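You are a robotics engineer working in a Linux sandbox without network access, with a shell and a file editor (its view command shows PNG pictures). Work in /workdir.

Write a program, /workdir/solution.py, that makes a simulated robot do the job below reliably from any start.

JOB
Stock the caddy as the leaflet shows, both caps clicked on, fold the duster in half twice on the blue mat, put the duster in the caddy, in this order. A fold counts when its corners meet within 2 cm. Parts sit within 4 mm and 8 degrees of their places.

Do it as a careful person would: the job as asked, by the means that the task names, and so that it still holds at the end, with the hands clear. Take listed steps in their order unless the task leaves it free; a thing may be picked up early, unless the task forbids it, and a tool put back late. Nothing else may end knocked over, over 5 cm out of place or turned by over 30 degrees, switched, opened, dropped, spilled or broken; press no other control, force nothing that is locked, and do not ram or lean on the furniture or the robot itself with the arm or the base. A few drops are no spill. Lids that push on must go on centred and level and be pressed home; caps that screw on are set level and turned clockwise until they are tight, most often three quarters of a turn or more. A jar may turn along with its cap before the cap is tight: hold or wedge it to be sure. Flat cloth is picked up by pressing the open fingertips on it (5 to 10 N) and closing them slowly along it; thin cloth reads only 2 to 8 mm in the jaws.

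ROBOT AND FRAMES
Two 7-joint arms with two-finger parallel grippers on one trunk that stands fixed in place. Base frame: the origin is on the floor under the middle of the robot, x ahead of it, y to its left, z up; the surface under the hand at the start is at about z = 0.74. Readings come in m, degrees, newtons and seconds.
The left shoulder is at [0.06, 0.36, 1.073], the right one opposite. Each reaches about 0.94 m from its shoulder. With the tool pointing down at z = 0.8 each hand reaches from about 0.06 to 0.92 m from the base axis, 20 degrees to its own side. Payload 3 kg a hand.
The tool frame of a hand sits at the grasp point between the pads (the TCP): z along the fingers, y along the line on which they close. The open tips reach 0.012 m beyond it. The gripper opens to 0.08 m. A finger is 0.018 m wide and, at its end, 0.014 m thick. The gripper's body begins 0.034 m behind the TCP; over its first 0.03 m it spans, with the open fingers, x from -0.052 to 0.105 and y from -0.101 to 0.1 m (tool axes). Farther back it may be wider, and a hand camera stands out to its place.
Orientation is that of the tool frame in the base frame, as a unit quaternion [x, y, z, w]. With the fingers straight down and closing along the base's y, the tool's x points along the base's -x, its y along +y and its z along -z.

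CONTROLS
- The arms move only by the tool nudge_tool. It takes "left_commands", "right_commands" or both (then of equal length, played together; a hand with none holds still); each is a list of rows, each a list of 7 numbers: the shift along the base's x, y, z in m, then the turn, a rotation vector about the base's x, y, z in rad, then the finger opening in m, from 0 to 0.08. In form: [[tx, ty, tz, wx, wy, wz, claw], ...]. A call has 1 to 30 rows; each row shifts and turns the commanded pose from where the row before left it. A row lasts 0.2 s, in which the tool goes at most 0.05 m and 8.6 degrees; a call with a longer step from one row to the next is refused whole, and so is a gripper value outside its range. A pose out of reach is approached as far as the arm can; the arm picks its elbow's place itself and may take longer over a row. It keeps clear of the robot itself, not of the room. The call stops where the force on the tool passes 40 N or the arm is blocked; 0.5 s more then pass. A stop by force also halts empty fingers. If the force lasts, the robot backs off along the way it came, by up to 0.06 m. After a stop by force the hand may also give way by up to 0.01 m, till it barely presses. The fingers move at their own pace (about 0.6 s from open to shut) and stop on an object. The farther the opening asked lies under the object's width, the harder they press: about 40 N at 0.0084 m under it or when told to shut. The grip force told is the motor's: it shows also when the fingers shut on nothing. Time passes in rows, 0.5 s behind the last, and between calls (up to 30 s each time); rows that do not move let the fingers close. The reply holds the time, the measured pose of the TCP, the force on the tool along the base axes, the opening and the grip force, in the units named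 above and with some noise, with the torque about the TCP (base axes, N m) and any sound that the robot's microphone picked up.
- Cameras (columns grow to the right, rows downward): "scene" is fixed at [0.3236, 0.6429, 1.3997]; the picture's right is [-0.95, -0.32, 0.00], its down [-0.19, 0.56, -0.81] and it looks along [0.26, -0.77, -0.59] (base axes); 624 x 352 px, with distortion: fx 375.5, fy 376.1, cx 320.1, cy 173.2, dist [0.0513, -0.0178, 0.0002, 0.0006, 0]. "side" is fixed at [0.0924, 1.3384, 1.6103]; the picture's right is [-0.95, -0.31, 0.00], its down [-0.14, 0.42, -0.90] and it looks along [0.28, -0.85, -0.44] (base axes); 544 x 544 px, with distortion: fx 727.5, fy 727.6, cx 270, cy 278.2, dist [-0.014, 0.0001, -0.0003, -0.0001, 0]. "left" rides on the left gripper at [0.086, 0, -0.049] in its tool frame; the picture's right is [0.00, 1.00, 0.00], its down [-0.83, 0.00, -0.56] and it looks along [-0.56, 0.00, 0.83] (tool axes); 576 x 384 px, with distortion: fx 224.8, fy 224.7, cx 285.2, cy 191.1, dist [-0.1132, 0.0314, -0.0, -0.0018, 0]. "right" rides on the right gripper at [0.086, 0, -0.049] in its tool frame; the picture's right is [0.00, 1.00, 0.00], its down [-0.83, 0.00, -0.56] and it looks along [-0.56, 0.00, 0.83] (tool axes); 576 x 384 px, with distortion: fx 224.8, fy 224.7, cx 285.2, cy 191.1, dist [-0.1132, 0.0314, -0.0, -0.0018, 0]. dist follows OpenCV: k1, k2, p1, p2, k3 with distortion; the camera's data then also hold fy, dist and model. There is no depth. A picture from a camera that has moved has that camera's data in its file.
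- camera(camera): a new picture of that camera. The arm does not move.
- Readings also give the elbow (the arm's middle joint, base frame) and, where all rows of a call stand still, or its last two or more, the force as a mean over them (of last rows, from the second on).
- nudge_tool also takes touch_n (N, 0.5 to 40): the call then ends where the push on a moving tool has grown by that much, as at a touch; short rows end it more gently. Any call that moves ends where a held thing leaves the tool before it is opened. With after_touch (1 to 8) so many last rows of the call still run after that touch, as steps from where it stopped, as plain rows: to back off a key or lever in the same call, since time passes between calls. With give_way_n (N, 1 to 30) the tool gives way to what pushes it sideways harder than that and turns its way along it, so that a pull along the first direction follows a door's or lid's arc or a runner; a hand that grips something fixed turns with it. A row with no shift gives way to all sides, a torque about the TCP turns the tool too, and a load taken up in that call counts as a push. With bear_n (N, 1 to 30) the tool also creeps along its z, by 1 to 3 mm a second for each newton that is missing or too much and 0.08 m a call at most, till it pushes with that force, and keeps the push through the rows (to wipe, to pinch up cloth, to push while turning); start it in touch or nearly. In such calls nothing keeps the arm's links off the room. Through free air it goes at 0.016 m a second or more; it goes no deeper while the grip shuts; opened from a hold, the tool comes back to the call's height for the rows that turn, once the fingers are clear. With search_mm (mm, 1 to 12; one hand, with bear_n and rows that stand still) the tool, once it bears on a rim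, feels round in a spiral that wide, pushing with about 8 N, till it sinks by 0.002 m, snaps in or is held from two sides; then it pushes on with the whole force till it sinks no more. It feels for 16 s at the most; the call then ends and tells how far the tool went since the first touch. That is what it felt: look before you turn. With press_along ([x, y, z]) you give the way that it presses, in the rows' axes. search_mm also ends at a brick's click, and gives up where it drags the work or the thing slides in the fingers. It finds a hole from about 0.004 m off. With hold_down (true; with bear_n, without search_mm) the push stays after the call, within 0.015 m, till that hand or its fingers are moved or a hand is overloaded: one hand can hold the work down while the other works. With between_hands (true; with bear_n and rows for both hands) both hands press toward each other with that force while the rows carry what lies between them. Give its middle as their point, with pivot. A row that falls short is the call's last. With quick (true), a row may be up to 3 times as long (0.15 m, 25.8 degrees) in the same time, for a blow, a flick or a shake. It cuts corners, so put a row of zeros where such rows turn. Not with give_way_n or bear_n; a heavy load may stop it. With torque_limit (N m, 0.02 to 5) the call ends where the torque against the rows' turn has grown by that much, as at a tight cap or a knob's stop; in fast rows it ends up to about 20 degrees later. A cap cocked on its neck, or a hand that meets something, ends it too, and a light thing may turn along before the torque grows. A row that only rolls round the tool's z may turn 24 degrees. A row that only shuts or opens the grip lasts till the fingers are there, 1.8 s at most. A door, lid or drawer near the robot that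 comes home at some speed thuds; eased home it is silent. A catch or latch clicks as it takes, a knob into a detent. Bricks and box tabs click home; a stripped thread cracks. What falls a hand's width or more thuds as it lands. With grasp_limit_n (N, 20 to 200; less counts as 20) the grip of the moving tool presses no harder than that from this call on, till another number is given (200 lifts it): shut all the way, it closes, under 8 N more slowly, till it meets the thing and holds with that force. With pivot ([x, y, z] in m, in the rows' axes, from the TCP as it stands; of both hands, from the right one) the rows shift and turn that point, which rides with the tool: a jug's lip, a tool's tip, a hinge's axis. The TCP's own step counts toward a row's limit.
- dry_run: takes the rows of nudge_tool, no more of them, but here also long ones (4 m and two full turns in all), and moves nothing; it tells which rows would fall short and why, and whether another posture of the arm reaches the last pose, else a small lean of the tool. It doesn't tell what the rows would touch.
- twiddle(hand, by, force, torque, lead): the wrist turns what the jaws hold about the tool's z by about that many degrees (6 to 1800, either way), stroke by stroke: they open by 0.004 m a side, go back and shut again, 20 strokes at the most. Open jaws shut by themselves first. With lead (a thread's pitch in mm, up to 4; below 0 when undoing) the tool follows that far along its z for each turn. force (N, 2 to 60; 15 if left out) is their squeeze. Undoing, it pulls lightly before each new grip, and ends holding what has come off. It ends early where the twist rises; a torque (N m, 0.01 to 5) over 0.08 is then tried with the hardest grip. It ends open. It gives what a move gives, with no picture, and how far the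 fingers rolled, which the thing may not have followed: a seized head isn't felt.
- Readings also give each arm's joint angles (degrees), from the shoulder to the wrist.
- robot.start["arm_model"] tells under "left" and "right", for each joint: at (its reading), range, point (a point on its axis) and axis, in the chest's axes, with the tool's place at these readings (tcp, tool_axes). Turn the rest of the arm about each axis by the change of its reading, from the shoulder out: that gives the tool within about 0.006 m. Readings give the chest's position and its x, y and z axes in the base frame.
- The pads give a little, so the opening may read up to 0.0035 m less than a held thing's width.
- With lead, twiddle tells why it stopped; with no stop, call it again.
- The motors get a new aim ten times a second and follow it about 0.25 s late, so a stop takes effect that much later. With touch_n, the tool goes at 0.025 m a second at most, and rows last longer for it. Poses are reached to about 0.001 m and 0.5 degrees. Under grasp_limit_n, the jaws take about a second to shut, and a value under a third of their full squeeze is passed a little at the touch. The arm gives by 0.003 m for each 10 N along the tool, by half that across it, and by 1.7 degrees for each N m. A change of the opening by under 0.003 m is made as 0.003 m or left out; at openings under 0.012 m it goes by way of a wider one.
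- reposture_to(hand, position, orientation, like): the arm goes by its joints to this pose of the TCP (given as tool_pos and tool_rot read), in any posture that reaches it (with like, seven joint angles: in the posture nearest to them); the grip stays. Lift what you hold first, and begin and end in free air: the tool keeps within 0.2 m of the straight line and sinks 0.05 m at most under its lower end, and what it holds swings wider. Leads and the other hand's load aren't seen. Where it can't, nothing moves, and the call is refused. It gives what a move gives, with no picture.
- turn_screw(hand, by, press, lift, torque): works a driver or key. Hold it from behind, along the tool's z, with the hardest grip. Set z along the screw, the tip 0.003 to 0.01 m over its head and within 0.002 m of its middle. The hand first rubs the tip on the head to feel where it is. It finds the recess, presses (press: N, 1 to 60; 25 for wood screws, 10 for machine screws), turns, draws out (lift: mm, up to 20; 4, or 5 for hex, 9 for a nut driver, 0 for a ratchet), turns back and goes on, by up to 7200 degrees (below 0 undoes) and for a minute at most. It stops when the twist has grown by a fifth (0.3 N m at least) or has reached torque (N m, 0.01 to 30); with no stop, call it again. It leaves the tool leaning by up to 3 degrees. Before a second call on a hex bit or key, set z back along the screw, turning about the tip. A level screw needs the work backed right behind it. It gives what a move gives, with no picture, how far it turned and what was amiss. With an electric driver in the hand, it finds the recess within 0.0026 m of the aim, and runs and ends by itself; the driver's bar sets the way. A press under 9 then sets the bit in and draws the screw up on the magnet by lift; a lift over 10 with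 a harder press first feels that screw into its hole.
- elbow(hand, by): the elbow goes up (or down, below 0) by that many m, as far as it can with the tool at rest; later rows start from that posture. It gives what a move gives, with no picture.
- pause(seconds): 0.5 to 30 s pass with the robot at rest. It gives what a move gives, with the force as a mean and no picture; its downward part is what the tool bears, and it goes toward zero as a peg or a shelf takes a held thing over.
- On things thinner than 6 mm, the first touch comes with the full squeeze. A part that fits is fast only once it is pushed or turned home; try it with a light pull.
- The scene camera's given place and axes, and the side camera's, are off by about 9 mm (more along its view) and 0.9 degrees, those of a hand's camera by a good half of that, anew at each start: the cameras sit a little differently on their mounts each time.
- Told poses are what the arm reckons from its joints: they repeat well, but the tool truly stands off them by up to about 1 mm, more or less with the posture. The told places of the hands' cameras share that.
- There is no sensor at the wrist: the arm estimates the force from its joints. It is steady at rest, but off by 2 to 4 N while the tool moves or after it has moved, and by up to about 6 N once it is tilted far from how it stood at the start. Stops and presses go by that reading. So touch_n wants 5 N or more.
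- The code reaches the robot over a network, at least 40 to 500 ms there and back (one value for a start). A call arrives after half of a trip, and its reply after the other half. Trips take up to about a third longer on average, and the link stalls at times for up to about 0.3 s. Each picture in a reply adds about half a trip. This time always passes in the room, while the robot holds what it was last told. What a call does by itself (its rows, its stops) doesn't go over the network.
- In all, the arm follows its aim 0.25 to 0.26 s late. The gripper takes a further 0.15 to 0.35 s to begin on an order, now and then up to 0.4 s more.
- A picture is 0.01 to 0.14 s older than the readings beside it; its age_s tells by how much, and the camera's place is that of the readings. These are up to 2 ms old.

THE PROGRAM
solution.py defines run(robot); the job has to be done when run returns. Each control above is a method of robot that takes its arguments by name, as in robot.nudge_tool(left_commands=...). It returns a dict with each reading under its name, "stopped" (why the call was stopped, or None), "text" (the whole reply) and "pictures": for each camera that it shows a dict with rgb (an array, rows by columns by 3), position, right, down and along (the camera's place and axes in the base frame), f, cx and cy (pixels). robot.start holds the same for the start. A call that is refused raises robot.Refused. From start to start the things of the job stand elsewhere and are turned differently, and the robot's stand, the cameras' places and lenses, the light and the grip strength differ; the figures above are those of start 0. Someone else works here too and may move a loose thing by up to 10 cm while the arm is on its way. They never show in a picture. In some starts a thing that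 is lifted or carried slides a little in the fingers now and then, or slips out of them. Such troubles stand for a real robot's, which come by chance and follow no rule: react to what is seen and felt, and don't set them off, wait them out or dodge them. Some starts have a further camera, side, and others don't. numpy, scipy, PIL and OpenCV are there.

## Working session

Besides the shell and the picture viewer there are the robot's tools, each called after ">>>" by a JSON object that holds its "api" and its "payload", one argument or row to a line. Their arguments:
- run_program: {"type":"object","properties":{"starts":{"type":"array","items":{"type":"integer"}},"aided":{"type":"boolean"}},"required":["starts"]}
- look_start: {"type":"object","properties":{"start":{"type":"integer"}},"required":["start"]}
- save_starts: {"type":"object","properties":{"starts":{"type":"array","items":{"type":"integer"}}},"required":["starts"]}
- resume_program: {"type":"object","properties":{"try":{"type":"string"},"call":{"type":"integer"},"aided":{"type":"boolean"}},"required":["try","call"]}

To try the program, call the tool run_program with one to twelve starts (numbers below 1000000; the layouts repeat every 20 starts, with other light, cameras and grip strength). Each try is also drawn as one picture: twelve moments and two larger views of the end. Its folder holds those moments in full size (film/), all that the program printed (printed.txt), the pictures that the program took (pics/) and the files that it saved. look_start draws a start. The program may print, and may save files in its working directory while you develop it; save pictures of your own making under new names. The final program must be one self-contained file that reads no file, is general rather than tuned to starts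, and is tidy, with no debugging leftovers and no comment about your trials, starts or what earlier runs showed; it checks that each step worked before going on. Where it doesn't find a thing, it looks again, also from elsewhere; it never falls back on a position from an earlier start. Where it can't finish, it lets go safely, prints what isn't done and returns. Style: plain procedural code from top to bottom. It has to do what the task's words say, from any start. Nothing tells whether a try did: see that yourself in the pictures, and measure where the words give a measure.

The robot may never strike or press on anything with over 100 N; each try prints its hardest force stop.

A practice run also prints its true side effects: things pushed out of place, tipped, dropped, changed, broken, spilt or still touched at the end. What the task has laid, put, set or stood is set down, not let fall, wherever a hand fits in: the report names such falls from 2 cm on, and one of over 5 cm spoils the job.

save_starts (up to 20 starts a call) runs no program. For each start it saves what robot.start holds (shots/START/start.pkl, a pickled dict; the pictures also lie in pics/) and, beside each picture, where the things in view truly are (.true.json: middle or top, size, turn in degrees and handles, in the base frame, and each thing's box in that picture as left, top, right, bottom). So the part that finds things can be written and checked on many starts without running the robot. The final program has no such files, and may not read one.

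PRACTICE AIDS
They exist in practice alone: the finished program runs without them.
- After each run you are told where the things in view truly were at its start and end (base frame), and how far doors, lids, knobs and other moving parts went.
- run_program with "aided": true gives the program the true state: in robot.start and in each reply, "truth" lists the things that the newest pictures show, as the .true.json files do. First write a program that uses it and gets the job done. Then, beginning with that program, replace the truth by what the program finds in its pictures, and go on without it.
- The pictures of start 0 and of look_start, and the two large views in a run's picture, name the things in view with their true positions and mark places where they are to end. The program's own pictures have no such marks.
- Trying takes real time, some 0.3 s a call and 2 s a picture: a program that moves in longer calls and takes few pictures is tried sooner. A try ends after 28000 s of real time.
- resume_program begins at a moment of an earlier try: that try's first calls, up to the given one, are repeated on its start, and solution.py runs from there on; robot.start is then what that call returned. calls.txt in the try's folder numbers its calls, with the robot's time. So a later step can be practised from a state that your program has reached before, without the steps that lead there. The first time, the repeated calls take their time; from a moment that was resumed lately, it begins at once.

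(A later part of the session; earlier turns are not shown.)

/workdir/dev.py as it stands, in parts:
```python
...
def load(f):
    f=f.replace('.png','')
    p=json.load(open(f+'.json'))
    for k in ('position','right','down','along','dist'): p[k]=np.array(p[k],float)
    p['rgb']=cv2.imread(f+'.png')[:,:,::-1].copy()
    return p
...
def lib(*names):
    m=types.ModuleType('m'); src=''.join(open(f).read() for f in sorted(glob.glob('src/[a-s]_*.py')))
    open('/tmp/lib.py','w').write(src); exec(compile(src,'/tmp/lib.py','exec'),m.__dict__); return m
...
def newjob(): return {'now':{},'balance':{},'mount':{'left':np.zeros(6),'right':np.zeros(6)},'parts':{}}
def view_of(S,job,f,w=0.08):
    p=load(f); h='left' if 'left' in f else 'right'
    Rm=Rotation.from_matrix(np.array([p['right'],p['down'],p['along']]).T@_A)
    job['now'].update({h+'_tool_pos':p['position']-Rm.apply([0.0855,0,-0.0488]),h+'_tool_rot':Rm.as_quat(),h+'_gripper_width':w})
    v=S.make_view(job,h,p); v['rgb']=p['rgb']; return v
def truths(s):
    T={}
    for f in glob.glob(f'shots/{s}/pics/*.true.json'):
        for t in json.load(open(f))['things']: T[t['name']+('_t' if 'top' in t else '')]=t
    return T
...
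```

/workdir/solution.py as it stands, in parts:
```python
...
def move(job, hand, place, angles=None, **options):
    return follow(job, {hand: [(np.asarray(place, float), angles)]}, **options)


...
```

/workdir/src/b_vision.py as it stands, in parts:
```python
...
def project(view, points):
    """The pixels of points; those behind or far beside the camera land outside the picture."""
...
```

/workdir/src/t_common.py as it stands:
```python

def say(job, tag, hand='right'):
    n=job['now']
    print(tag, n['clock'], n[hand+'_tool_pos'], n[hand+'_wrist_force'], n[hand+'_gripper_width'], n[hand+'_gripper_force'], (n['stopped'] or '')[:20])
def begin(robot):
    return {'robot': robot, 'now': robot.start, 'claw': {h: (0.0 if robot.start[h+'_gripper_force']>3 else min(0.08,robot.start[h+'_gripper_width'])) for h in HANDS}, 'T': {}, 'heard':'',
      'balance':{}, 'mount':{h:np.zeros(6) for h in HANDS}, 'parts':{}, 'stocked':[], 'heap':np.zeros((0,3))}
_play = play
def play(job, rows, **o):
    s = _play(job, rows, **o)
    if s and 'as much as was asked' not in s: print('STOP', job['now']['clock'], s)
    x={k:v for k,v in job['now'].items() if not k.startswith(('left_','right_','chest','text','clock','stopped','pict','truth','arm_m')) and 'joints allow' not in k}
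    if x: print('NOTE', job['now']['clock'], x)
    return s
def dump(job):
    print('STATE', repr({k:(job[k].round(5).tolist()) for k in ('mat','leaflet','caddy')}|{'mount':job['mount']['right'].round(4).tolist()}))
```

```bash
cd /workdir && for s in 4; do echo == $s; cut -c1-200 runs/009_start$s/printed.txt | grep -v '^ *$'; done
```

```text
== 4
calib [ 0.4663 -0.3851  0.0119 -4.8447  3.5335  4.5844 -0.116  -0.1127  0.6088] 0.9748892171344166
screen spray [ 0.4368 -0.2401  0.74  ] 0.57
spray cap [ 0.2186 -0.2299  0.74  ] 0.18
swab tube [ 0.5986 -0.2733  0.74  ] 0.74
tube cap [ 0.6276 -0.2634  0.74  ] 0.31
dusting brush [ 0.5247 -0.2119  0.74  ] 0.88
key cleaner [ 0.531  -0.3409  0.74  ] 0.81
hover screen spray [83.  0.] [ 0.4369 -0.24    0.74  ] 0.72
  grip [ 0.4364 -0.2399  0.8041] 0.0314 [ 0.4365 -0.2402  0.74  ] 0.91
  held 0.79 0.79 [ 0.6 -0.  -0.7] [0.1 0.  0. ]
  over 33.0 [ 0.4662 -0.3853  0.0298]
  touch 0.0007  [0.1 0.7 0.7]
  seated screen spray [0.2 0.9 0. ] 0.93
  search spray cap [ 0.22  -0.231  0.74 ] 0.49
  search spray cap [ 0.22  -0.231  0.74 ] 0.24
  search spray cap [ 0.2198 -0.2311  0.74  ] 0.66
hover spray cap [ 44. -30.] [ 0.2202 -0.2302  0.74  ] 0.98
  grip [ 0.2199 -0.2295  0.7567] 0.0241 [ 0.2195 -0.2291  0.74  ] 1.0
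  held 1.0 1.0 [ 0.3  0.  -0.2] [-1.3  0.  -0.7]
  over 41.0 [ 0.4665 -0.3849  0.0072]
NOTE 85.8 {'heard': 'snap'}
  touch -0.0 snap [ 0.2  0.1 -0. ]
  seated spray cap [1.3 1.3 0. ] 1.0
  moved? tube cap [ 0.5978 -0.2709  0.74  ] 0.21
hover swab tube [14.  0.] [ 0.5976 -0.2734  0.74  ] 0.86
  grip [ 0.5986 -0.2741  0.7944] 0.0251 [ 0.5975 -0.2735  0.74  ] 0.98
  held 0.95 0.95 [ 0.1 -0.   0.4] [-0.6 -0.   0. ]
  over 49.0 [ 0.4663 -0.3852 -0.0678]
  touch -0.0002  [-0.   0.6 -0.2]
  seated swab tube [0.3 0.3 0. ] 1.0
  moved? tube cap [ 0.7559 -0.3546  0.74  ] 0.04
hover tube cap [-0. 10.] [ 0.6391 -0.2776  0.74  ] 0.0
  search tube cap [ 0.4923 -0.396   0.74  ] 0.95
  search tube cap [ 0.4923 -0.396   0.74  ] 0.48
  moved? tube cap [ 0.4873 -0.3238  0.74  ] 0.01
hover tube cap [-45. -30.] [ 0.482 -0.378  0.74 ] 0.01
  search tube cap [ 0.4929 -0.3959  0.74  ] 0.94
  search tube cap [ 0.4924 -0.3958  0.74  ] 0.47
  moved? tube cap [ 0.4844 -0.3229  0.74  ] 0.01
hover tube cap [-45. -30.] [ 0.4826 -0.376   0.74  ] 0.01
  search tube cap [ 0.4927 -0.3962  0.74  ] 0.96
  search tube cap [ 0.4928 -0.3962  0.74  ] 0.46
  moved? tube cap [ 0.4657 -0.3561  0.74  ] 0.02
hover tube cap [-97. -15.] [ 0.4622 -0.3818  0.74  ] 0.03
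  search tube cap [ 0.4923 -0.3962  0.74  ] 0.94
  search tube cap [ 0.4919 -0.3963  0.74  ] 0.41
  moved? tube cap [ 0.4824 -0.3233  0.74  ] 0.01
hover tube cap [-45. -30.] [ 0.482  -0.3766  0.74  ] 0.01
  search tube cap [ 0.4924 -0.3964  0.74  ] 0.95
  search tube cap [ 0.4928 -0.3969  0.74  ] 0.45
  moved? tube cap [ 0.4714 -0.353   0.74  ] 0.02
hover tube cap [-97. -15.] [ 0.4672 -0.3816  0.74  ] 0.02
  search tube cap [ 0.4925 -0.3962  0.74  ] 0.95
  search tube cap [ 0.4929 -0.3968  0.74  ] 0.42
  moved? tube cap [ 0.47   -0.3577  0.74  ] 0.01
hover tube cap [-97. -15.] [ 0.4611 -0.3856  0.74  ] 0.03
  search tube cap [ 0.4926 -0.3961  0.74  ] 0.94
  search tube cap [ 0.4917 -0.3952  0.74  ] 0.45
  moved? tube cap [ 0.4855 -0.3225  0.74  ] 0.01
hover tube cap [-45. -30.] [ 0.4832 -0.3774  0.74  ] 0.01
  search tube cap [ 0.4922 -0.3964  0.74  ] 0.94
  search tube cap [ 0.4923 -0.3967  0.74  ] 0.41
  moved? tube cap [ 0.4875 -0.3224  0.74  ] 0.01
hover tube cap [-45. -30.] [ 0.4825 -0.3768  0.74  ] 0.01
  search tube cap [ 0.4924 -0.3963  0.74  ] 0.95
  search tube cap [ 0.4924 -0.3961  0.74  ] 0.45
  moved? tube cap [ 0.4872 -0.3222  0.74  ] 0.01
hover tube cap [-45. -30.] [ 0.4831 -0.3762  0.74  ] 0.01
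  search tube cap [ 0.4928 -0.396   0.74  ] 0.95
  search tube cap [ 0.493  -0.3963  0.74  ] 0.46
  moved? tube cap [ 0.4765 -0.3677  0.74  ] 0.01
hover tube cap [-97. -15.] [ 0.4654 -0.3798  0.74  ] 0.02
  search tube cap [ 0.493  -0.3961  0.74  ] 0.95
  search tube cap [ 0.4934 -0.3962  0.74  ] 0.48
  moved? tube cap [ 0.4731 -0.3589  0.74  ] 0.02
hover tube cap [-97. -15.] [ 0.4637 -0.3778  0.74  ] 0.03
  search tube cap [ 0.493  -0.3962  0.74  ] 0.95
  search tube cap [ 0.4938 -0.3964  0.74  ] 0.46
  moved? tube cap [ 0.4755 -0.3602  0.74  ] 0.01
hover tube cap [-97. -15.] [ 0.4675 -0.3814  0.74  ] 0.03
  search tube cap [ 0.4928 -0.3963  0.74  ] 0.95
  search tube cap [ 0.493  -0.3963  0.74  ] 0.48
  moved? tube cap [ 0.4672 -0.3547  0.74  ] 0.02
hover tube cap [-97. -15.] [ 0.4638 -0.3774  0.74  ] 0.03
  search tube cap [ 0.4926 -0.3962  0.74  ] 0.96
  search tube cap [ 0.4851 -0.388   0.74  ] 0.45
  moved? dusting brush [ 0.5246 -0.2086  0.74  ] 0.18
  moved? tube cap [ 0.4469 -0.3391  0.74  ] 0.53
hover tube cap [114.  30.] [ 0.4705 -0.3563  0.74  ] 0.08
  search tube cap [ 0.4924 -0.3966  0.74  ] 0.94
  search tube cap [ 0.4928 -0.3966  0.74  ] 0.48
  moved? tube cap [ 0.465  -0.3556  0.74  ] 0.02
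hover tube cap [-97. -15.] [ 0.4608 -0.3852  0.74  ] 0.03
  search tube cap [ 0.4925 -0.3966  0.74  ] 0.95
  search tube cap [ 0.4924 -0.3966  0.74  ] 0.45
  moved? tube cap [ 0.4735 -0.3136  0.74  ] 0.01
hover tube cap [-45. -30.] [ 0.4798 -0.3771  0.74  ] 0.01
  search tube cap [ 0.4921 -0.3969  0.74  ] 0.95
  search tube cap [ 0.4923 -0.3969  0.74  ] 0.39
  search tube cap [ 0.4923 -0.3969  0.74  ] 0.39
  search tube cap [ 0.2431 -0.1336  0.74  ] 0.53
hover tube cap [ 79. -15.] [ 0.2433 -0.1334  0.74  ] 0.81
  grip [ 0.2433 -0.1333  0.7551] 0.0264 [ 0.2433 -0.1332  0.74  ] 0.85
  held 0.67 0.9 [ 3.2  0.  -1.3] [-3.5  0.  -0.8]
  over -64.0 [ 0.4663 -0.3851 -0.0214]
  touch 0.0101  [ 0.9  0.4 10.1]
NOTE 395.5 {'the right tool went since the first touch': [-0.0029, -0.0015, -0.0005]}
NOTE 396.8 {'heard': 'snap'}
  searched 0.0011 snap [-1.6 -0.3  1.1]
  seated tube cap [-1.5 -0.7  0. ] 0.71
hover dusting brush [-67.   0.] [ 0.5246 -0.2121  0.74  ] 0.96
  grip [ 0.5245 -0.2127  0.7846] 0.0188 [ 0.5245 -0.2116  0.74  ] 1.0
  held 0.94 0.94 [-0.2  0.   0.6] [0.2 0.  0. ]
  over 87.0 [ 0.466  -0.3854  0.3022]
  touch 0.0002  [0.1 0.8 0.2]
  seated dusting brush [0.4 1.5 0. ] 0.9
hover key cleaner [ 30. -15.] [ 0.5309 -0.3408  0.74  ] 0.78
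  grip [ 0.5306 -0.3409  0.7985] 0.0172 [ 0.5307 -0.341   0.74  ] 0.71
  held 0.96 0.96 [-0.4  0.   0.1] [-0.2 -0.  -0.1]
  over 67.0 [ 0.4663 -0.3848  0.0424]
  touch -0.0  [ 0.1 -0.2 -0. ]
  seated key cleaner [0.5 0.  0. ] 0.86
STATE {'mat': [0.1936, -0.5096, -0.46667], 'leaflet': [0.65918, -0.1952, -5.66667], 'caddy': [0.46633, -0.38481, 0.04243], 'mount': [-4.8447, 3.5335, 4.5844, -0.116, -0.1127, 0.6088]}
```

View /workdir/runs/009_start2/film.png

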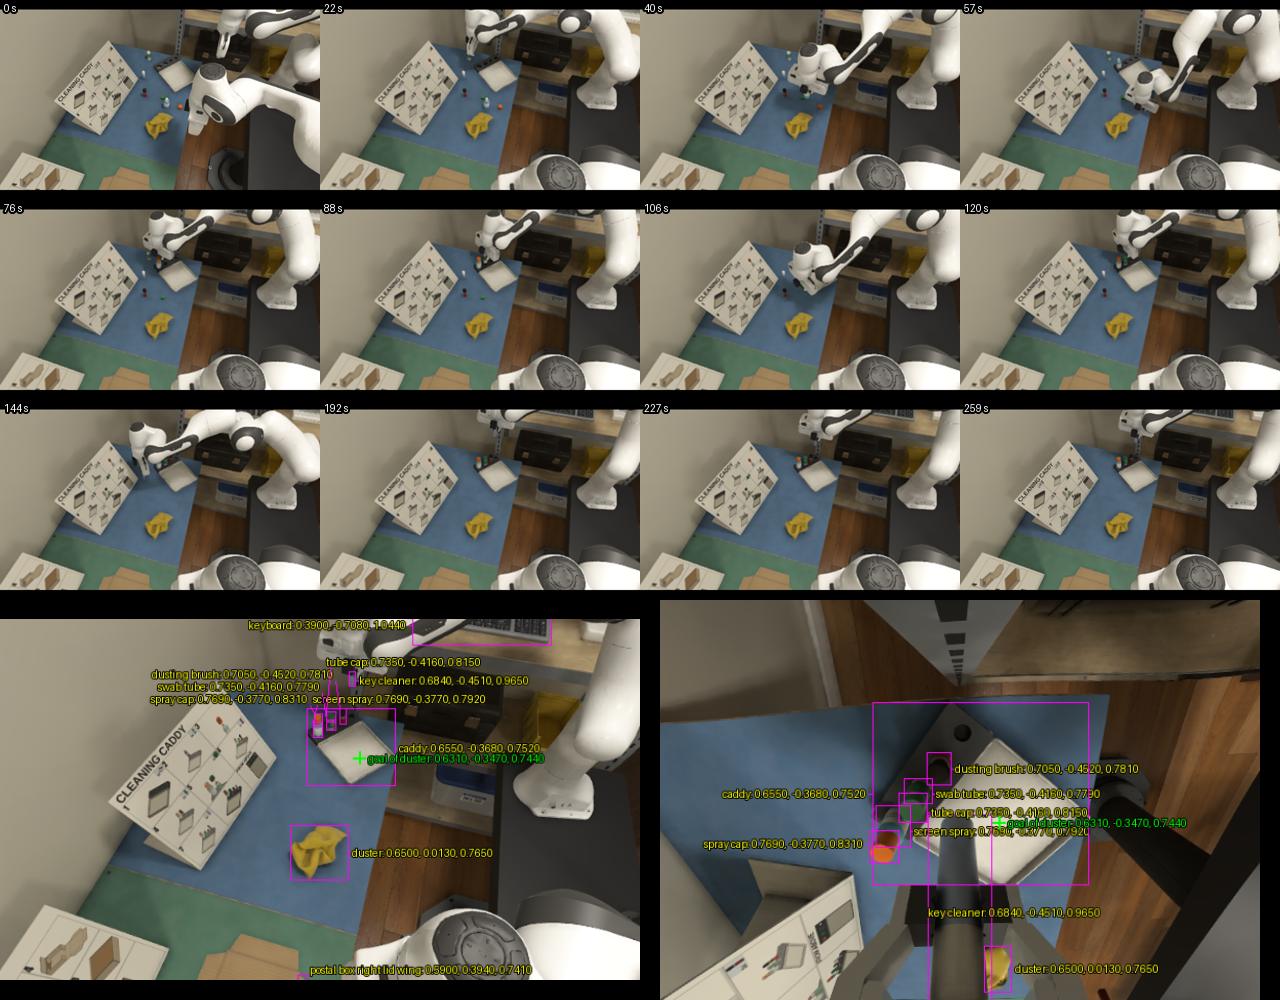

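View /workdir/runs/009_start11/film.png

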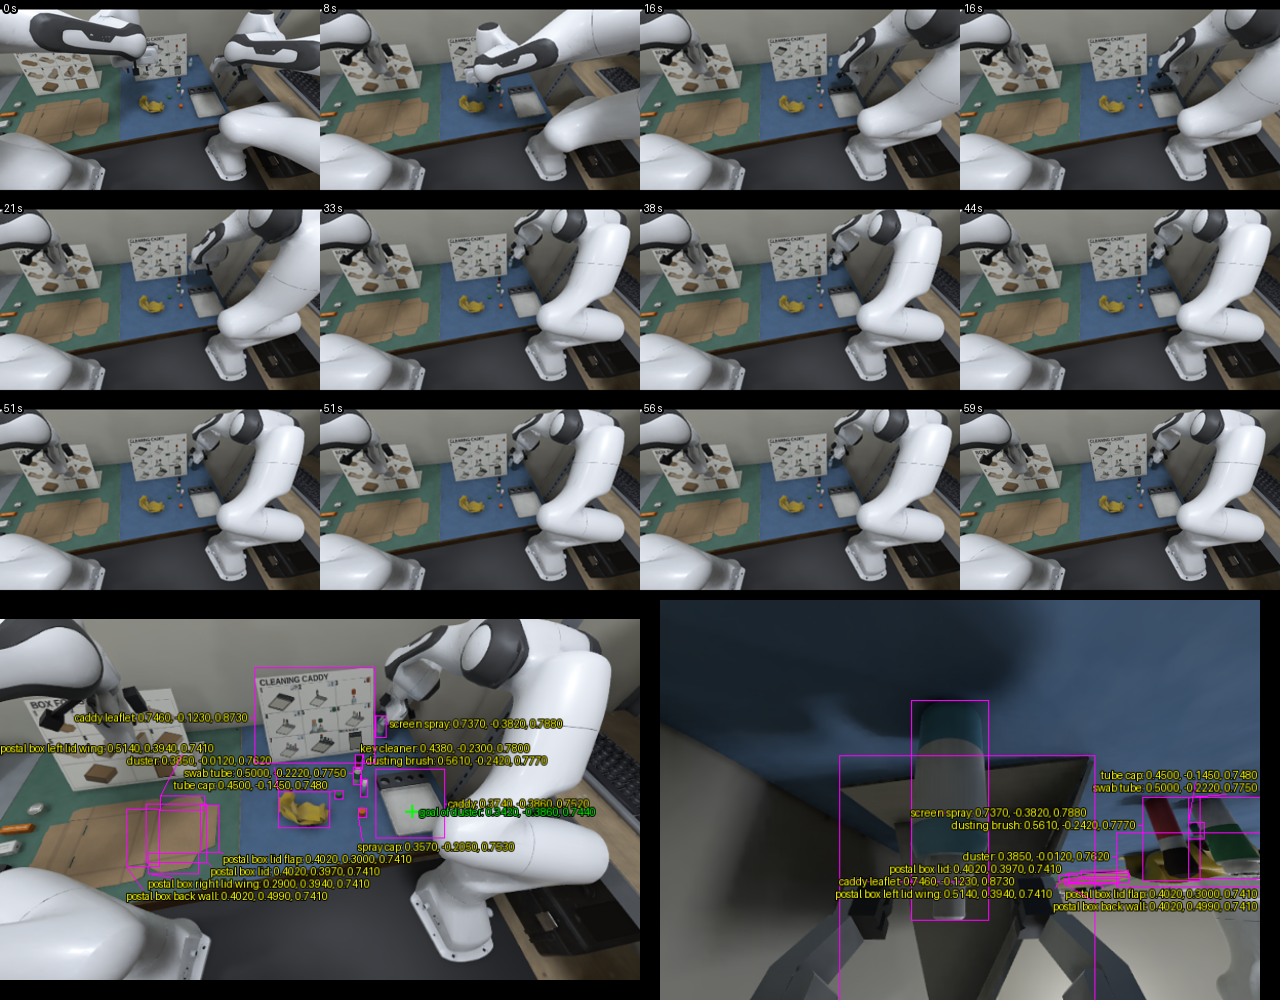

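```bash
cd /workdir && ls runs/009_start2/pics | grep png | tr '\n' ' '; cat mont.py; head -c 1500 runs/009_start2/calls.txt; python - <<'E'
import pickle
s=pickle.load(open('/workdir/shots/2/start.pkl','rb'))
print(s['arm_model']['right'])
E
```

```text
000_left.png 000_right.png 000_scene.png 000_side.png 003_left.png 004_right.png 007_right.png 009_right.png 012_right.png 014_right.png 017_right.png 019_right.png 022_right.png 025_right.png 029_right.png 036_right.png 038_right.png 042_right.png 046_right.png 054_right.png 056_right.png 060_right.png 064_right.png 070_right.png 073_right.png 076_right.png 080_right.png 088_right.png 090_right.png 094_right.png 097_right.png 103_right.png 106_right.png 109_right.png 112_right.png 122_right.png 131_right.png 139_right.png import sys,cv2,numpy as np,glob,os
# usage: mont.py out cols scale rot files...
out,cols,scale,rot=sys.argv[1],int(sys.argv[2]),float(sys.argv[3]),int(sys.argv[4])
ims=[]
for f in sys.argv[5:]:
    im=cv2.imread(f)
    if rot: im=cv2.rotate(im,cv2.ROTATE_180)
    if not ims: sz=(int(im.shape[1]*scale),int(im.shape[0]*scale))
    k=min(sz[0]/im.shape[1],sz[1]/im.shape[0])
    im=cv2.resize(im,(int(im.shape[1]*k+.001),int(im.shape[0]*k+.001)),interpolation=cv2.INTER_CUBIC if k>1 else cv2.INTER_AREA)
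    c=np.zeros((sz[1],sz[0],3),np.uint8); c[:im.shape[0],:im.shape[1]]=im[:sz[1],:sz[0]]
    p=f.split('/'); lab=(p[1][:14]+' ' if len(p)>2 else '')+p[-1][:-4]
    cv2.putText(c,lab,(3,14),0,0.45,(0,0,255),1); ims.append(c)
while len(ims)%cols: ims.append(ims[0]*0)
cv2.imwrite(out,np.vstack([np.hstack(ims[i:i+cols]) for i in range(0,len(ims),cols)]))
1 1.2 s nudge_tool
2 4.0 s nudge_tool
3 4.1 s camera
4 4.4 s camera
5 8.9 s nudge_tool
6 9.1 s camera
7 11.9 s nudge_tool
8 12.1 s camera
9 16.1 s nudge_tool
10 16.3 s camera
11 19.6 s nudge_tool
12 19.8 s camera
13 21.9 s nudge_tool
14 22.1 s camera
15 25.5 s nudge_tool
16 25.6 s camera
17 33.2 s nudge_tool
18 33.3 s camera
19 35.5 s nudge_tool
20 37.5 s nudge_tool
21 37.7 s camera
22 39.6 s nudge_tool
23 42.7 s nudge_tool
24 42.9 s camera
25 45.0 s nudge_tool
26 48.2 s nudge_tool
27 49.6 s nudge_tool
28 51.3 s nudge_tool
29 51.5 s camera
30 55.0 s nudge_tool
31 55.2 s camera
32 57.4 s nudge_tool
33 58.9 s nudge_tool
34 59.1 s camera
35 60.9 s nudge_tool
36 64.0 s nudge_tool
37 64.2 s camera
38 66.1 s nudge_tool
39 69.3 s nudge_tool
40 71.8 s nudge_tool
41 74.3 s nudge_tool
42 75.8 s nudge_tool
43 75.9 s camera
44 79.7 s nudge_tool
45 79.9 s camera
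46 81.8 s nudge_tool
47 83.2 s nudge_tool
48 83.4 s camera
49 85.2 s nudge_tool
50 88.0 s nudge_tool
51 88.1 s camera
52 90.2 s nudge_tool
53 93.1 s nudge_tool
54 94.6 s nudge_tool
55 96.2 s nudge_tool
56 96.4 s camera
57 99.9 s nudge_tool
58 100.1 s camera
59 102.4 s nudge_tool
60 104.0 s nudge_tool
61 104.2 s camera
62 106.1 s nudge_tool
63 108.8 s nudge_tool
64 109.0 s camera
65 110.9 s nudge_tool
66 113.3 s nudge_tool
67 115.6 s nudge_tool
68 118.0 s nudge_tool
69 119.5 s nudge_tool
70 119.7 s camera
71 122.8 s nudge_tool
72 123.0 s camera
73 125.0 s nudge_tool
74 126.5 s nudge_tool
75 126.7 s camera
76 128.5 s nudge_tool
77 1{'at': [1.87, -29.81, 4.69, 147.41, 2.62, 62.29, 4.79], 'range': [[-164.0, 164.0], [-99.0, 99.0], [-164.0, 164.0], [6.0, 174.0], [-164.0, 164.0], [-33.0, 179.0], [-209.0, 119.0]], 'point': [[0.06, -0.36, 0.0], [0.06, -0.36, 0.0], [-0.097, -0.3651, 0.2742], [-0.0259, -0.3561, 0.3151], [0.3509, -0.3212, 0.2098], [0.3509, -0.3212, 0.2098], [0.4387, -0.314, 0.1029]], 'axis': [[0.0, 0.0, 1.0], [-0.0326, 0.9995, 0.0], [-0.4968, -0.0162, 0.8677], [-0.1033, 0.9938, -0.0406], [0.8827, 0.0728, -0.4643], [-0.0822, 0.9966, 0.0], [0.0009, 0.0, -1.0]], 'slides': [False, False, False, False, False, False, False], 'tcp': [0.4388, -0.314, 0.0029], 'tool_axes': [[-1.0, 0.0014, -0.0009], [0.0014, 1.0, 0.0], [0.0009, 0.0, -1.0]]}
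```

```bash
cd /workdir && python - <<'E'
from dev import *
S=lib()
job=newjob(); job['mount']['right']=np.array([-0.4308, -1.3724, 4.7242, -0.1289, -0.2762, -0.2493])
ims=[]
for n in ['009','012','014','019','025','029']:
    v=view_of(S,job,f'runs/009_start2/pics/{n}_right.png')
    im=v['rgb'][:,:,::-1].copy()
    for (x,y) in ((0.501+.16,-0.5165-.03),(0.501+.2,-0.5165-.03)):
        P=S.project(v,np.array([(x,y,z) for z in np.arange(0.6,1.2,0.01)]))
        for p in P: cv2.circle(im,tuple(p.round().astype(int)),1,(0,0,255),-1)
    ims.append(cv2.rotate(im,cv2.ROTATE_180)); print(n,v['place'])
cv2.imwrite('v/a.png',np.vstack([np.hstack(ims[:2]),np.hstack(ims[2:4]),np.hstack(ims[4:])]))
E
```

```text
009 [ 0.6781 -0.3178  1.0445]
012 [ 0.7063 -0.3511  0.9137]
014 [ 0.638  -0.4139  0.9138]
019 [ 0.7169 -0.4922  0.9142]
025 [ 0.6312 -0.1966  0.8481]
029 [ 0.7526 -0.4613  0.8872]
```

View /workdir/v/a.png

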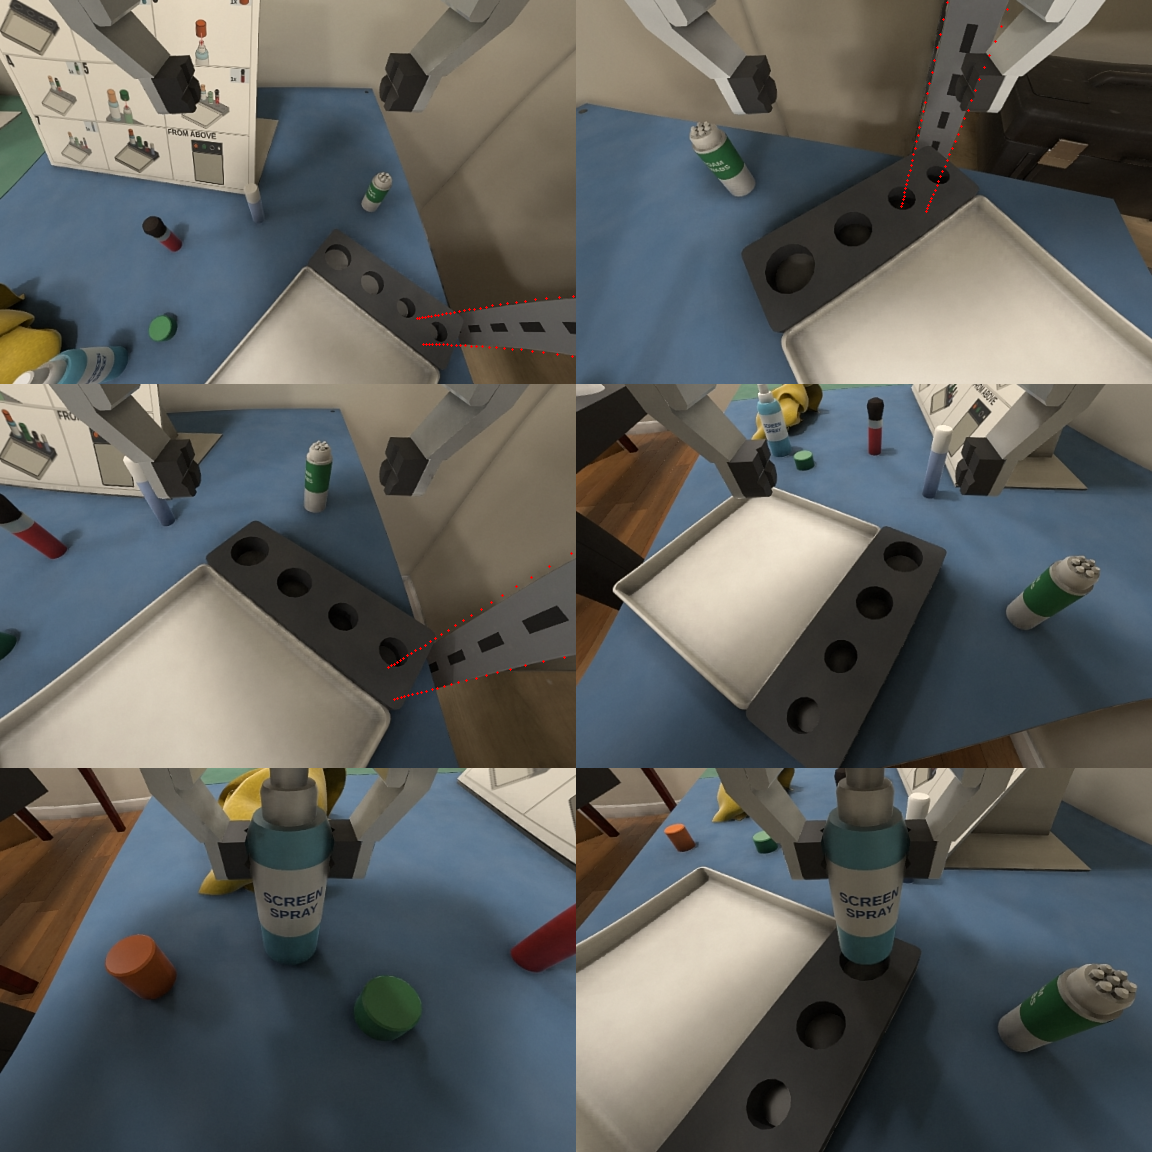

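```bash
cd /workdir && python - <<'E'
from dev import *
for s in range(20):
    T=truths(s); g=lambda n:(T[n].get('top') or T[n].get('middle'))[:2] if n in T else None
    print(s,'mat',g('blue mat_t'),'tray',g('caddy_t'),T['caddy_t'].get('turn',T['caddy_t'].get('turned')) if 'caddy_t' in T else '', 'leaf',g('caddy leaflet'),'dust',g('duster'))
print(T['duster'])
E
cat > src/t_elbow.py <<'E'

def run(robot):
    job = begin(robot)
    def show(t):
        n=job['now']; print(t, n['right_tool_pos'], n['right_joint angles'], n['right_elbow'])
    move(job,'left',np.array([0.42,0.42,1.12]),(0,))
    P=np.array([0.6,-0.3,1.0])
    for p,a in ((P,(0,0)),(P,(90,0)),(P,(90,15)),(P,(90,0)),(P,(150,0)),(P,(0,0)),(P,(-90,0)),(P,(-90,20)),(P,(0,0)),((0.45,0.0,1.0),(0,0)),((0.45,0.0,1.0),(90,0)),((0.45,-0.35,1.0),(90,0)),(P,(0,0)),(P,(90,15))):
        move(job,'right',p,a,rest=1); show(a)
    job['now']=robot.elbow(hand='right',by=0.05); show('elbow'); print(job['now']['text'][-300:])
    move(job,'right',P+(0,0,-0.05),None,rest=10); show('after')
E
cat src/a_*.py src/t_common.py src/t_elbow.py > solution.py
```

```text
Traceback (most recent call last):
  File "<stdin>", line 4, in <module>
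  File "<stdin>", line 3, in <lambda>
TypeError: 'NoneType' object is not subscriptable
```

```bash
cd /workdir && python - <<'E'
from dev import *
for s in range(20):
    T=truths(s); g=lambda n:(T[n].get('top') or T[n].get('middle') or T[n].get('center') or [0,0])[:2] if n in T else None
    print(s,'mat',g('blue mat_t'),'tray',g('caddy_t'),[v for k,v in T.get('caddy_t',{}).items() if 'turn' in k or 'yaw' in k], 'leaf',g('caddy leaflet'),'dust',g('duster'))
print(T['duster'])
E
```

```text
0 mat [0.747, -0.157] tray [0.542, -0.386] [-90.0] leaf None dust [0, 0]
1 mat [0.747, -0.157] tray [0.542, -0.386] [-90.0] leaf [0, 0] dust [0, 0]
2 mat [0.847, -0.158] tray [0.631, -0.347] [-130.0] leaf None dust [0, 0]
3 mat [0.747, -0.157] tray [0.542, -0.386] [-90.0] leaf None dust [0, 0]
4 mat [0.547, -0.157] tray [0.342, -0.386] [-90.0] leaf [0, 0] dust [0, 0]
5 mat [0.747, -0.207] tray [0.561, -0.468] [-89.0] leaf [0, 0] dust [0, 0]
6 mat [0.797, -0.157] tray [0.592, -0.386] [-90.0] leaf None dust [0, 0]
7 mat [0.747, -0.258] tray [0.542, -0.486] [-90.0] leaf [0, 0] dust [0, 0]
8 mat [0.747, -0.208] tray [0.542, -0.436] [-90.0] leaf None dust [0, 0]
9 mat [0.797, -0.208] tray [0.592, -0.436] [-90.0] leaf None dust [0, 0]
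10 mat [0.797, -0.158] tray [0.632, -0.313] [173.0] leaf [0, 0] dust [0, 0]
11 mat [0.547, -0.157] tray [0.342, -0.386] [-90.0] leaf [0, 0] dust [0, 0]
12 mat [0.747, -0.157] tray [0.542, -0.386] [-90.0] leaf None dust [0, 0]
13 mat [0.797, -0.207] tray [0.592, -0.436] [-90.0] leaf None dust [0, 0]
14 mat [0.747, -0.207] tray [0.538, -0.447] [-84.0] leaf None dust [0, 0]
15 mat [0.647, -0.157] tray [0.442, -0.386] [-90.0] leaf [0, 0] dust [0, 0]
16 mat [0.747, -0.207] tray [0.542, -0.436] [-90.0] leaf None dust [0, 0]
17 mat [0.747, -0.158] tray [0.542, -0.386] [-90.0] leaf None dust [0, 0]
18 mat [0.697, -0.207] tray [0.506, -0.36] [178.0] leaf None dust [0, 0]
19 mat [0.747, -0.158] tray [0.542, -0.386] [-90.0] leaf None dust [0, 0]
{'name': 'duster', 'centre': [0.541, -0.046, 0.762], 'corners': [[0.609, -0.098, 0.75], [0.537, 0.067, 0.741], [0.479, 0.043, 0.754], [0.521, -0.105, 0.774]], 'top_z': 0.809, 'own_corners': [[0.514, -0.042, 0.741], [0.591, -0.117, 0.741], [0.521, -0.105, 0.774], [0.537, 0.067, 0.741]], 'lies_open': 0.22, 'box': [148, 96, 281, 188]}
```

>>> {"api": "run_program", "payload": {
  "starts": [7],
  "aided": true
}}

```text
start 7: the program ran to its end; ended at 45 s after 17 calls; force stops 0; side effects: none; picture: runs/010_start7/film.png
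truly, at the start (base frame, m): screen spray middle [0.763, -0.359, 0.788], turned -55.0 degrees; swab tube middle [0.66, -0.232, 0.775], turned 79.0 degrees; dusting brush middle [0.809, -0.509, 0.777], turned 51.0 degrees; key cleaner middle [0.811, -0.426, 0.78], turned -109.0 degrees; spray cap middle [0.602, -0.262, 0.753], turned -36.0 degrees; tube cap middle [0.724, -0.271, 0.748], turned -45.0 degrees; duster middle [0.55, -0.064, 0.759], its own corners [[0.517, -0.094, 0.741], [0.597, -0.125, 0.741], [0.531, -0.134, 0.785], [0.576, 0.036, 0.741]], 18% lying open; blue mat top [0.747, -0.258, 0.74], turned -90.0 degrees; caddy top [0.542, -0.486, 0.744], turned -90.0 degrees; caddy middle [0.574, -0.486, 0.752], turned -90.0 degrees; postal box lid flap middle [0.602, 0.2, 0.741], turned to 0.0 degrees (shut 90.0, open 0.0); keyboard middle [0.29, -0.808, 1.044], turned -180.0 degrees; postal box lid middle [0.602, 0.297, 0.741], turned to 0.0 degrees (shut 90.0, open 0.0); postal box left lid wing middle [0.714, 0.294, 0.741], turned to 0.0 degrees (shut 90.0, open 0.0); postal box right lid wing middle [0.49, 0.294, 0.741], turned to 0.0 degrees (shut 90.0, open 0.0); caddy leaflet middle [0.964, -0.284, 0.873], turned -92.0 degrees
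truly, at the end (base frame, m): screen spray middle [0.763, -0.359, 0.788], turned -55.0 degrees; swab tube middle [0.66, -0.232, 0.775], turned 79.0 degrees; dusting brush middle [0.809, -0.509, 0.777], turned 51.0 degrees; key cleaner middle [0.811, -0.426, 0.78], turned -109.0 degrees; spray cap middle [0.602, -0.262, 0.753], turned -36.0 degrees; tube cap middle [0.724, -0.271, 0.748], turned -45.0 degrees; duster middle [0.55, -0.064, 0.759], its own corners [[0.517, -0.094, 0.741], [0.597, -0.125, 0.741], [0.531, -0.134, 0.785], [0.576, 0.036, 0.741]], 18% lying open; blue mat top [0.747, -0.258, 0.74], turned -90.0 degrees; caddy top [0.542, -0.486, 0.744], turned -90.0 degrees; caddy middle [0.574, -0.486, 0.752], turned -90.0 degrees; caddy leaflet middle [0.964, -0.284, 0.873], turned -92.0 degrees; postal box right back ear middle [0.48, 0.4, 0.741], turned to 0.0 degrees (shut 90.0, open 0.0); postal box right side middle [0.48, 0.507, 0.741], turned to 0.0 degrees (shut 90.0, open 0.0); postal box right lid wing middle [0.49, 0.294, 0.741], turned to 0.0 degrees (shut 90.0, open 0.0); postal box back wall middle [0.602, 0.399, 0.741], turned to -0.0 degrees (shut 90.0, open 0.0); postal box middle [0.602, 0.507, 0.741], turned -180.0 degrees
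truly, parts that move: postal box lid flap turns from 90 (shut) to 0 (open) degrees: 0 at the start, 0 to 0 on the way, 0 at the end; postal box lid turns from 90 (shut) to 0 (open) degrees: 0 at the start, 0 to 0 on the way, 0 at the end; postal box left lid wing turns from 90 (shut) to 0 (open) degrees: 0 at the start, 0 to 0 on the way, 0 at the end; postal box right lid wing turns from 90 (shut) to 0 (open) degrees: 0 at the start, 0 to 0 on the way, 0 at the end; postal box right back ear turns from 90 (shut) to 0 (open) degrees: 0 at the start, 0 to 0 on the way, 0 at the end; postal box right side turns from 90 (shut) to 0 (open) degrees: 0 at the start, 0 to 0 on the way, 0 at the end; postal box back wall turns from 90 (shut) to 0 (open) degrees: -0 at the start, -0 to -0 on the way, -0 at the end; postal box right front ear turns from 90 (shut) to 0 (open) degrees: -0 at the start, -0 to -0 on the way, -0 at the end
(0, 0) [0.6001, -0.2995, 1.0004] [-8.0, 4.1, 14.5, 124.7, -1.3, 51.4, 7.4] [0.1641, -0.354, 1.3831]
(90, 0) [0.6, -0.3003, 1.0005] [-10.3, 4.1, 16.8, 124.6, -1.6, 51.6, -82.6] [0.1639, -0.3551, 1.3819]
(90, 15) [0.5997, -0.2998, 0.9997] [-13.4, 4.0, 16.2, 125.6, 17.9, 51.1, -98.4] [0.1632, -0.3609, 1.383]
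(90, 0) [0.5998, -0.2999, 1.0004] [-10.0, 4.1, 16.5, 124.7, -1.3, 51.4, -82.8] [0.164, -0.355, 1.3831]
(150, 0) [0.6, -0.3001, 1.0005] [-11.6, 4.2, 18.1, 124.6, -1.6, 51.5, -142.2] [0.1641, -0.3549, 1.3821]
(0, 0) [0.6, -0.2999, 1.0006] [-5.4, 4.1, 11.9, 124.6, -1.0, 51.5, 7.1] [0.1639, -0.3532, 1.3829]
(-90, 0) [0.6001, -0.2998, 0.9993] [-1.9, 4.1, 8.3, 124.7, -0.9, 51.3, 96.8] [0.1641, -0.3509, 1.3819]
(-90, 20) [0.5996, -0.3, 0.9999] [3.0, 6.3, 9.0, 121.6, -24.1, 58.8, 115.8] [0.175, -0.3411, 1.3781]
(0, 0) [0.5998, -0.3001, 0.9999] [-2.6, 4.0, 9.1, 124.8, -0.7, 51.4, 6.7] [0.1641, -0.352, 1.3832]
(0, 0) [0.4503, -0.0002, 1.0] [16.1, 2.3, 26.7, 127.2, -1.5, 50.9, 43.9] [0.1319, -0.2999, 1.386]
(90, 0) [0.4504, -0.0003, 1.0] [14.7, 2.3, 28.2, 127.1, -1.6, 51.0, -46.0] [0.1328, -0.3012, 1.3859]
(90, 0) [0.45, -0.3508, 0.9997] [-4.5, -22.1, 5.9, 153.1, 3.2, 48.9, -91.0] [0.0179, -0.348, 1.3971]
(0, 0) [0.5995, -0.2996, 0.9999] [-9.0, 4.0, 15.6, 124.8, -1.4, 51.2, 7.2] [0.164, -0.3541, 1.3831]
(90, 15) [0.5999, -0.3001, 0.9997] [-13.1, 4.1, 15.8, 125.3, 17.9, 51.4, -98.7] [0.1639, -0.3609, 1.3819]
elbow [0.5999, -0.2999, 0.9997] [-13.1, 4.1, 15.8, 125.3, 17.9, 51.4, -98.7] [0.1639, -0.3609, 1.3819]
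0799
right_gripper_force: 0.1
right_joint angles: [-13.1, 4.1, 15.8, 125.3, 17.9, 51.4, -98.7]
right_elbow: [0.1639, -0.3609, 1.3819]
right hand out of reach, approached as far as the arm can: row 1
chest position: [-0.0, 0.0001, 1.073]
chest axes: [[1.0, 0.0, 0.0], [0.0, 1.0, 0.0], [0.0, 0.0, 1.0]]
after [0.6003, -0.2996, 0.9498] [-12.6, 8.9, 15.9, 127.5, 18.1, 44.6, -100.0] [0.1888, -0.3662, 1.3729]
```

```bash
cd /workdir && python - <<'E'
import cv2,numpy as np
fs=['runs/009_start2/pics/012_right.png','runs/009_start2/pics/139_right.png','runs/009_start2/pics/004_right.png','runs/009_start2/pics/009_right.png']
ims=[cv2.rotate(cv2.imread(f),cv2.ROTATE_180) for f in fs]
ims=[np.clip((i/255.)**0.75*290,0,255).astype(np.uint8) for i in ims]
cv2.imwrite('v/a.png',np.vstack([np.hstack(ims[:2]),np.hstack(ims[2:4])]))
E
```

```text
(no output)
```

View /workdir/v/a.png

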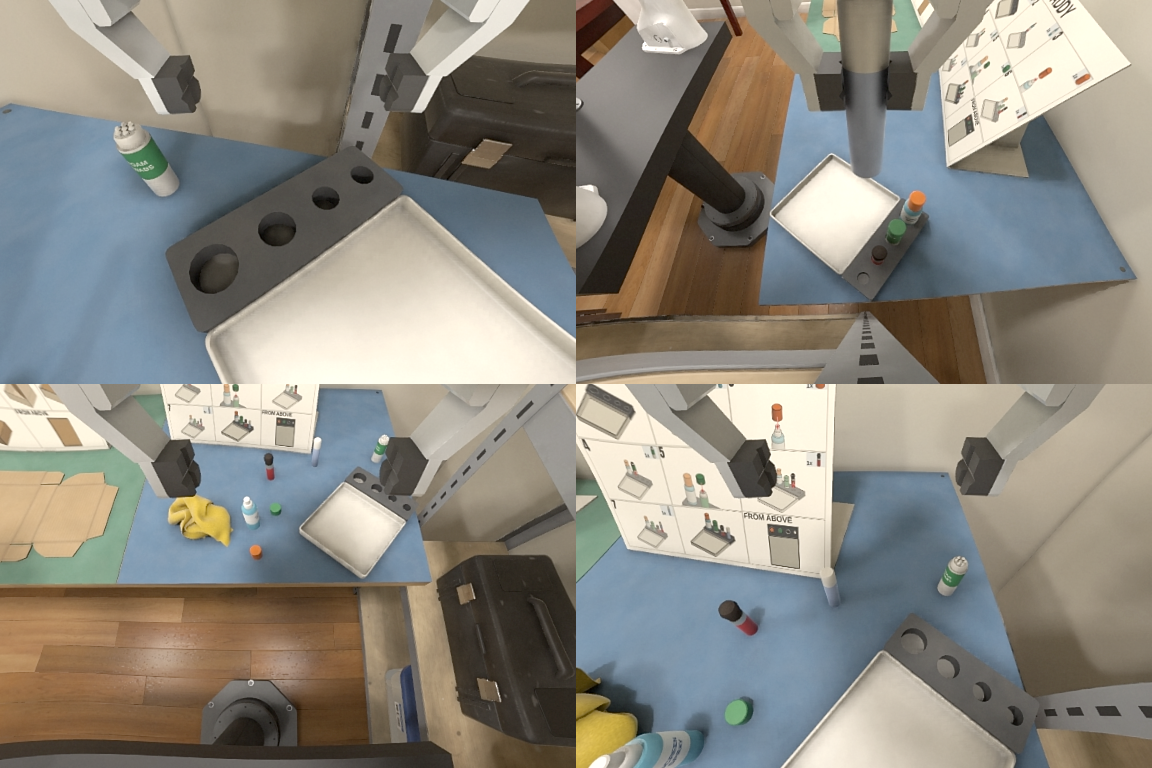

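```bash
cd /workdir && cat > solution.py <<'E'
def run(robot):
    n=robot.start
    print(n['right_tool_pos'], n['right_joint angles'], n['right_elbow'])
E
sed -n 15,24p runs/009_start11/calls.txt; python - <<'E'
import pickle
for s in range(20):
    n=pickle.load(open(f'/workdir/shots/{s}/start.pkl','rb'))
    print(s,n['right_tool_pos'], n['right_joint angles'], n['right_elbow'], n['left_tool_pos'], n.get('head pan, tilt'))
E
```

```text
15 24.9 s nudge_tool
16 25.1 s camera
17 33.0 s nudge_tool
18 33.2 s camera
19 36.0 s nudge_tool
20 36.2 s camera
21 38.2 s nudge_tool
22 40.1 s nudge_tool
23 40.3 s camera
24 42.2 s nudge_tool
0 [0.4218, -0.3759, 1.05] [-2.7, -31.7, 0.0, 152.8, 0.3, 59.2, -3.0] [-0.0359, -0.3549, 1.3848] [0.4077, 0.0467, 1.0789] None
1 [0.4635, -0.4613, 1.0004] [-15.5, -17.3, 1.5, 148.7, 0.6, 48.5, -14.5] [0.0458, -0.354, 1.3989] [0.6584, 0.0185, 1.0711] None
2 [0.4387, -0.314, 1.0759] [1.9, -29.8, 4.7, 147.4, 2.6, 62.3, 4.8] [-0.0261, -0.3561, 1.3879] [0.4826, 0.0485, 1.0408] None
3 [0.4782, -0.3438, 1.0443] [2.1, -20.5, 0.2, 144.6, 0.1, 55.9, 2.1] [0.026, -0.3611, 1.3979] [0.5642, 0.1345, 1.0756] None
4 [0.3808, -0.3683, 0.9909] [-3.5, -35.4, 2.2, 164.9, 1.7, 50.5, -2.8] [-0.056, -0.3499, 1.378] [0.6291, -0.0456, 1.0646] None
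5 [0.4754, -0.4938, 1.0029] [-19.1, -13.8, 1.3, 144.8, 0.5, 49.1, -18.2] [0.0652, -0.36, 1.4002] [0.6552, 0.0057, 0.9829] None
6 [0.4171, -0.3469, 1.0531] [1.2, -33.2, 0.9, 153.5, 0.5, 59.6, 1.7] [-0.044, -0.3611, 1.383] [0.5539, 0.1226, 0.9856] None
7 [0.4677, -0.4822, 1.0011] [-18.6, -15.5, 1.9, 146.9, 0.7, 48.7, -17.2] [0.056, -0.356, 1.4] [0.6438, -0.0017, 0.9821] None
8 [0.4883, -0.4945, 0.9826] [-17.9, -9.7, 0.4, 143.9, 0.1, 45.7, -17.6] [0.0872, -0.368, 1.398] [0.5778, 0.0277, 1.0512] None
9 [0.5344, -0.4433, 1.0743] [-10.0, -11.3, 0.1, 130.9, 0.0, 60.4, -10.0] [0.0789, -0.3633, 1.3992] [0.5162, 0.026, 1.08] None
10 [0.3934, -0.3313, 1.0415] [0.4, -37.2, 4.4, 158.0, 3.2, 59.3, 2.3] [-0.0659, -0.354, 1.374] [0.6593, 0.1255, 1.0681] None
11 [0.3467, -0.4146, 1.0211] [5.5, -47.3, -16.9, 166.0, -14.2, 60.8, 0.9] [-0.116, -0.4009, 1.3449] [0.4091, 0.0324, 1.0714] [-10.1, 53.9]
12 [0.4786, -0.3752, 1.0509] [-3.2, -21.0, 1.1, 144.0, 0.5, 57.0, -2.4] [0.0242, -0.3558, 1.398] [0.6699, 0.1212, 1.0502] None
13 [0.4638, -0.4149, 1.0464] [-7.8, -22.8, 0.0, 146.2, 0.0, 56.5, -7.7] [0.014, -0.354, 1.396] [0.4067, 0.0567, 1.0707] None
14 [0.4679, -0.3751, 1.0026] [-3.2, -18.9, 1.1, 149.8, 0.4, 49.1, -2.5] [0.036, -0.3571, 1.3989] [0.541, 0.0233, 0.9956] None
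15 [0.3801, -0.4109, 1.021] [-10.2, -37.9, 1.2, 161.6, 0.9, 56.3, -9.7] [-0.066, -0.3361, 1.373] [0.6128, -0.0222, 1.0552] None
16 [0.4501, -0.4991, 1.0019] [-21.5, -17.7, 1.9, 148.8, 0.8, 48.9, -20.2] [0.045, -0.3511, 1.399] [0.4082, 0.0407, 1.0617] [-11.4, 48.4]
17 [0.5499, -0.3984, 1.044] [-5.2, -7.8, 0.7, 131.8, 0.1, 56.0, -4.5] [0.0991, -0.3628, 1.3971] [0.4804, 0.068, 1.0086] None
18 [0.4684, -0.3918, 0.9986] [-5.5, -18.2, 1.1, 149.8, 0.5, 48.4, -4.8] [0.0401, -0.357, 1.3992] [0.529, 0.0222, 1.068] None
19 [0.4151, -0.3036, 0.9874] [5.1, -26.6, 4.1, 158.9, 2.5, 47.7, 7.2] [-0.008, -0.36, 1.3921] [0.5097, 0.0716, 0.994] None
```

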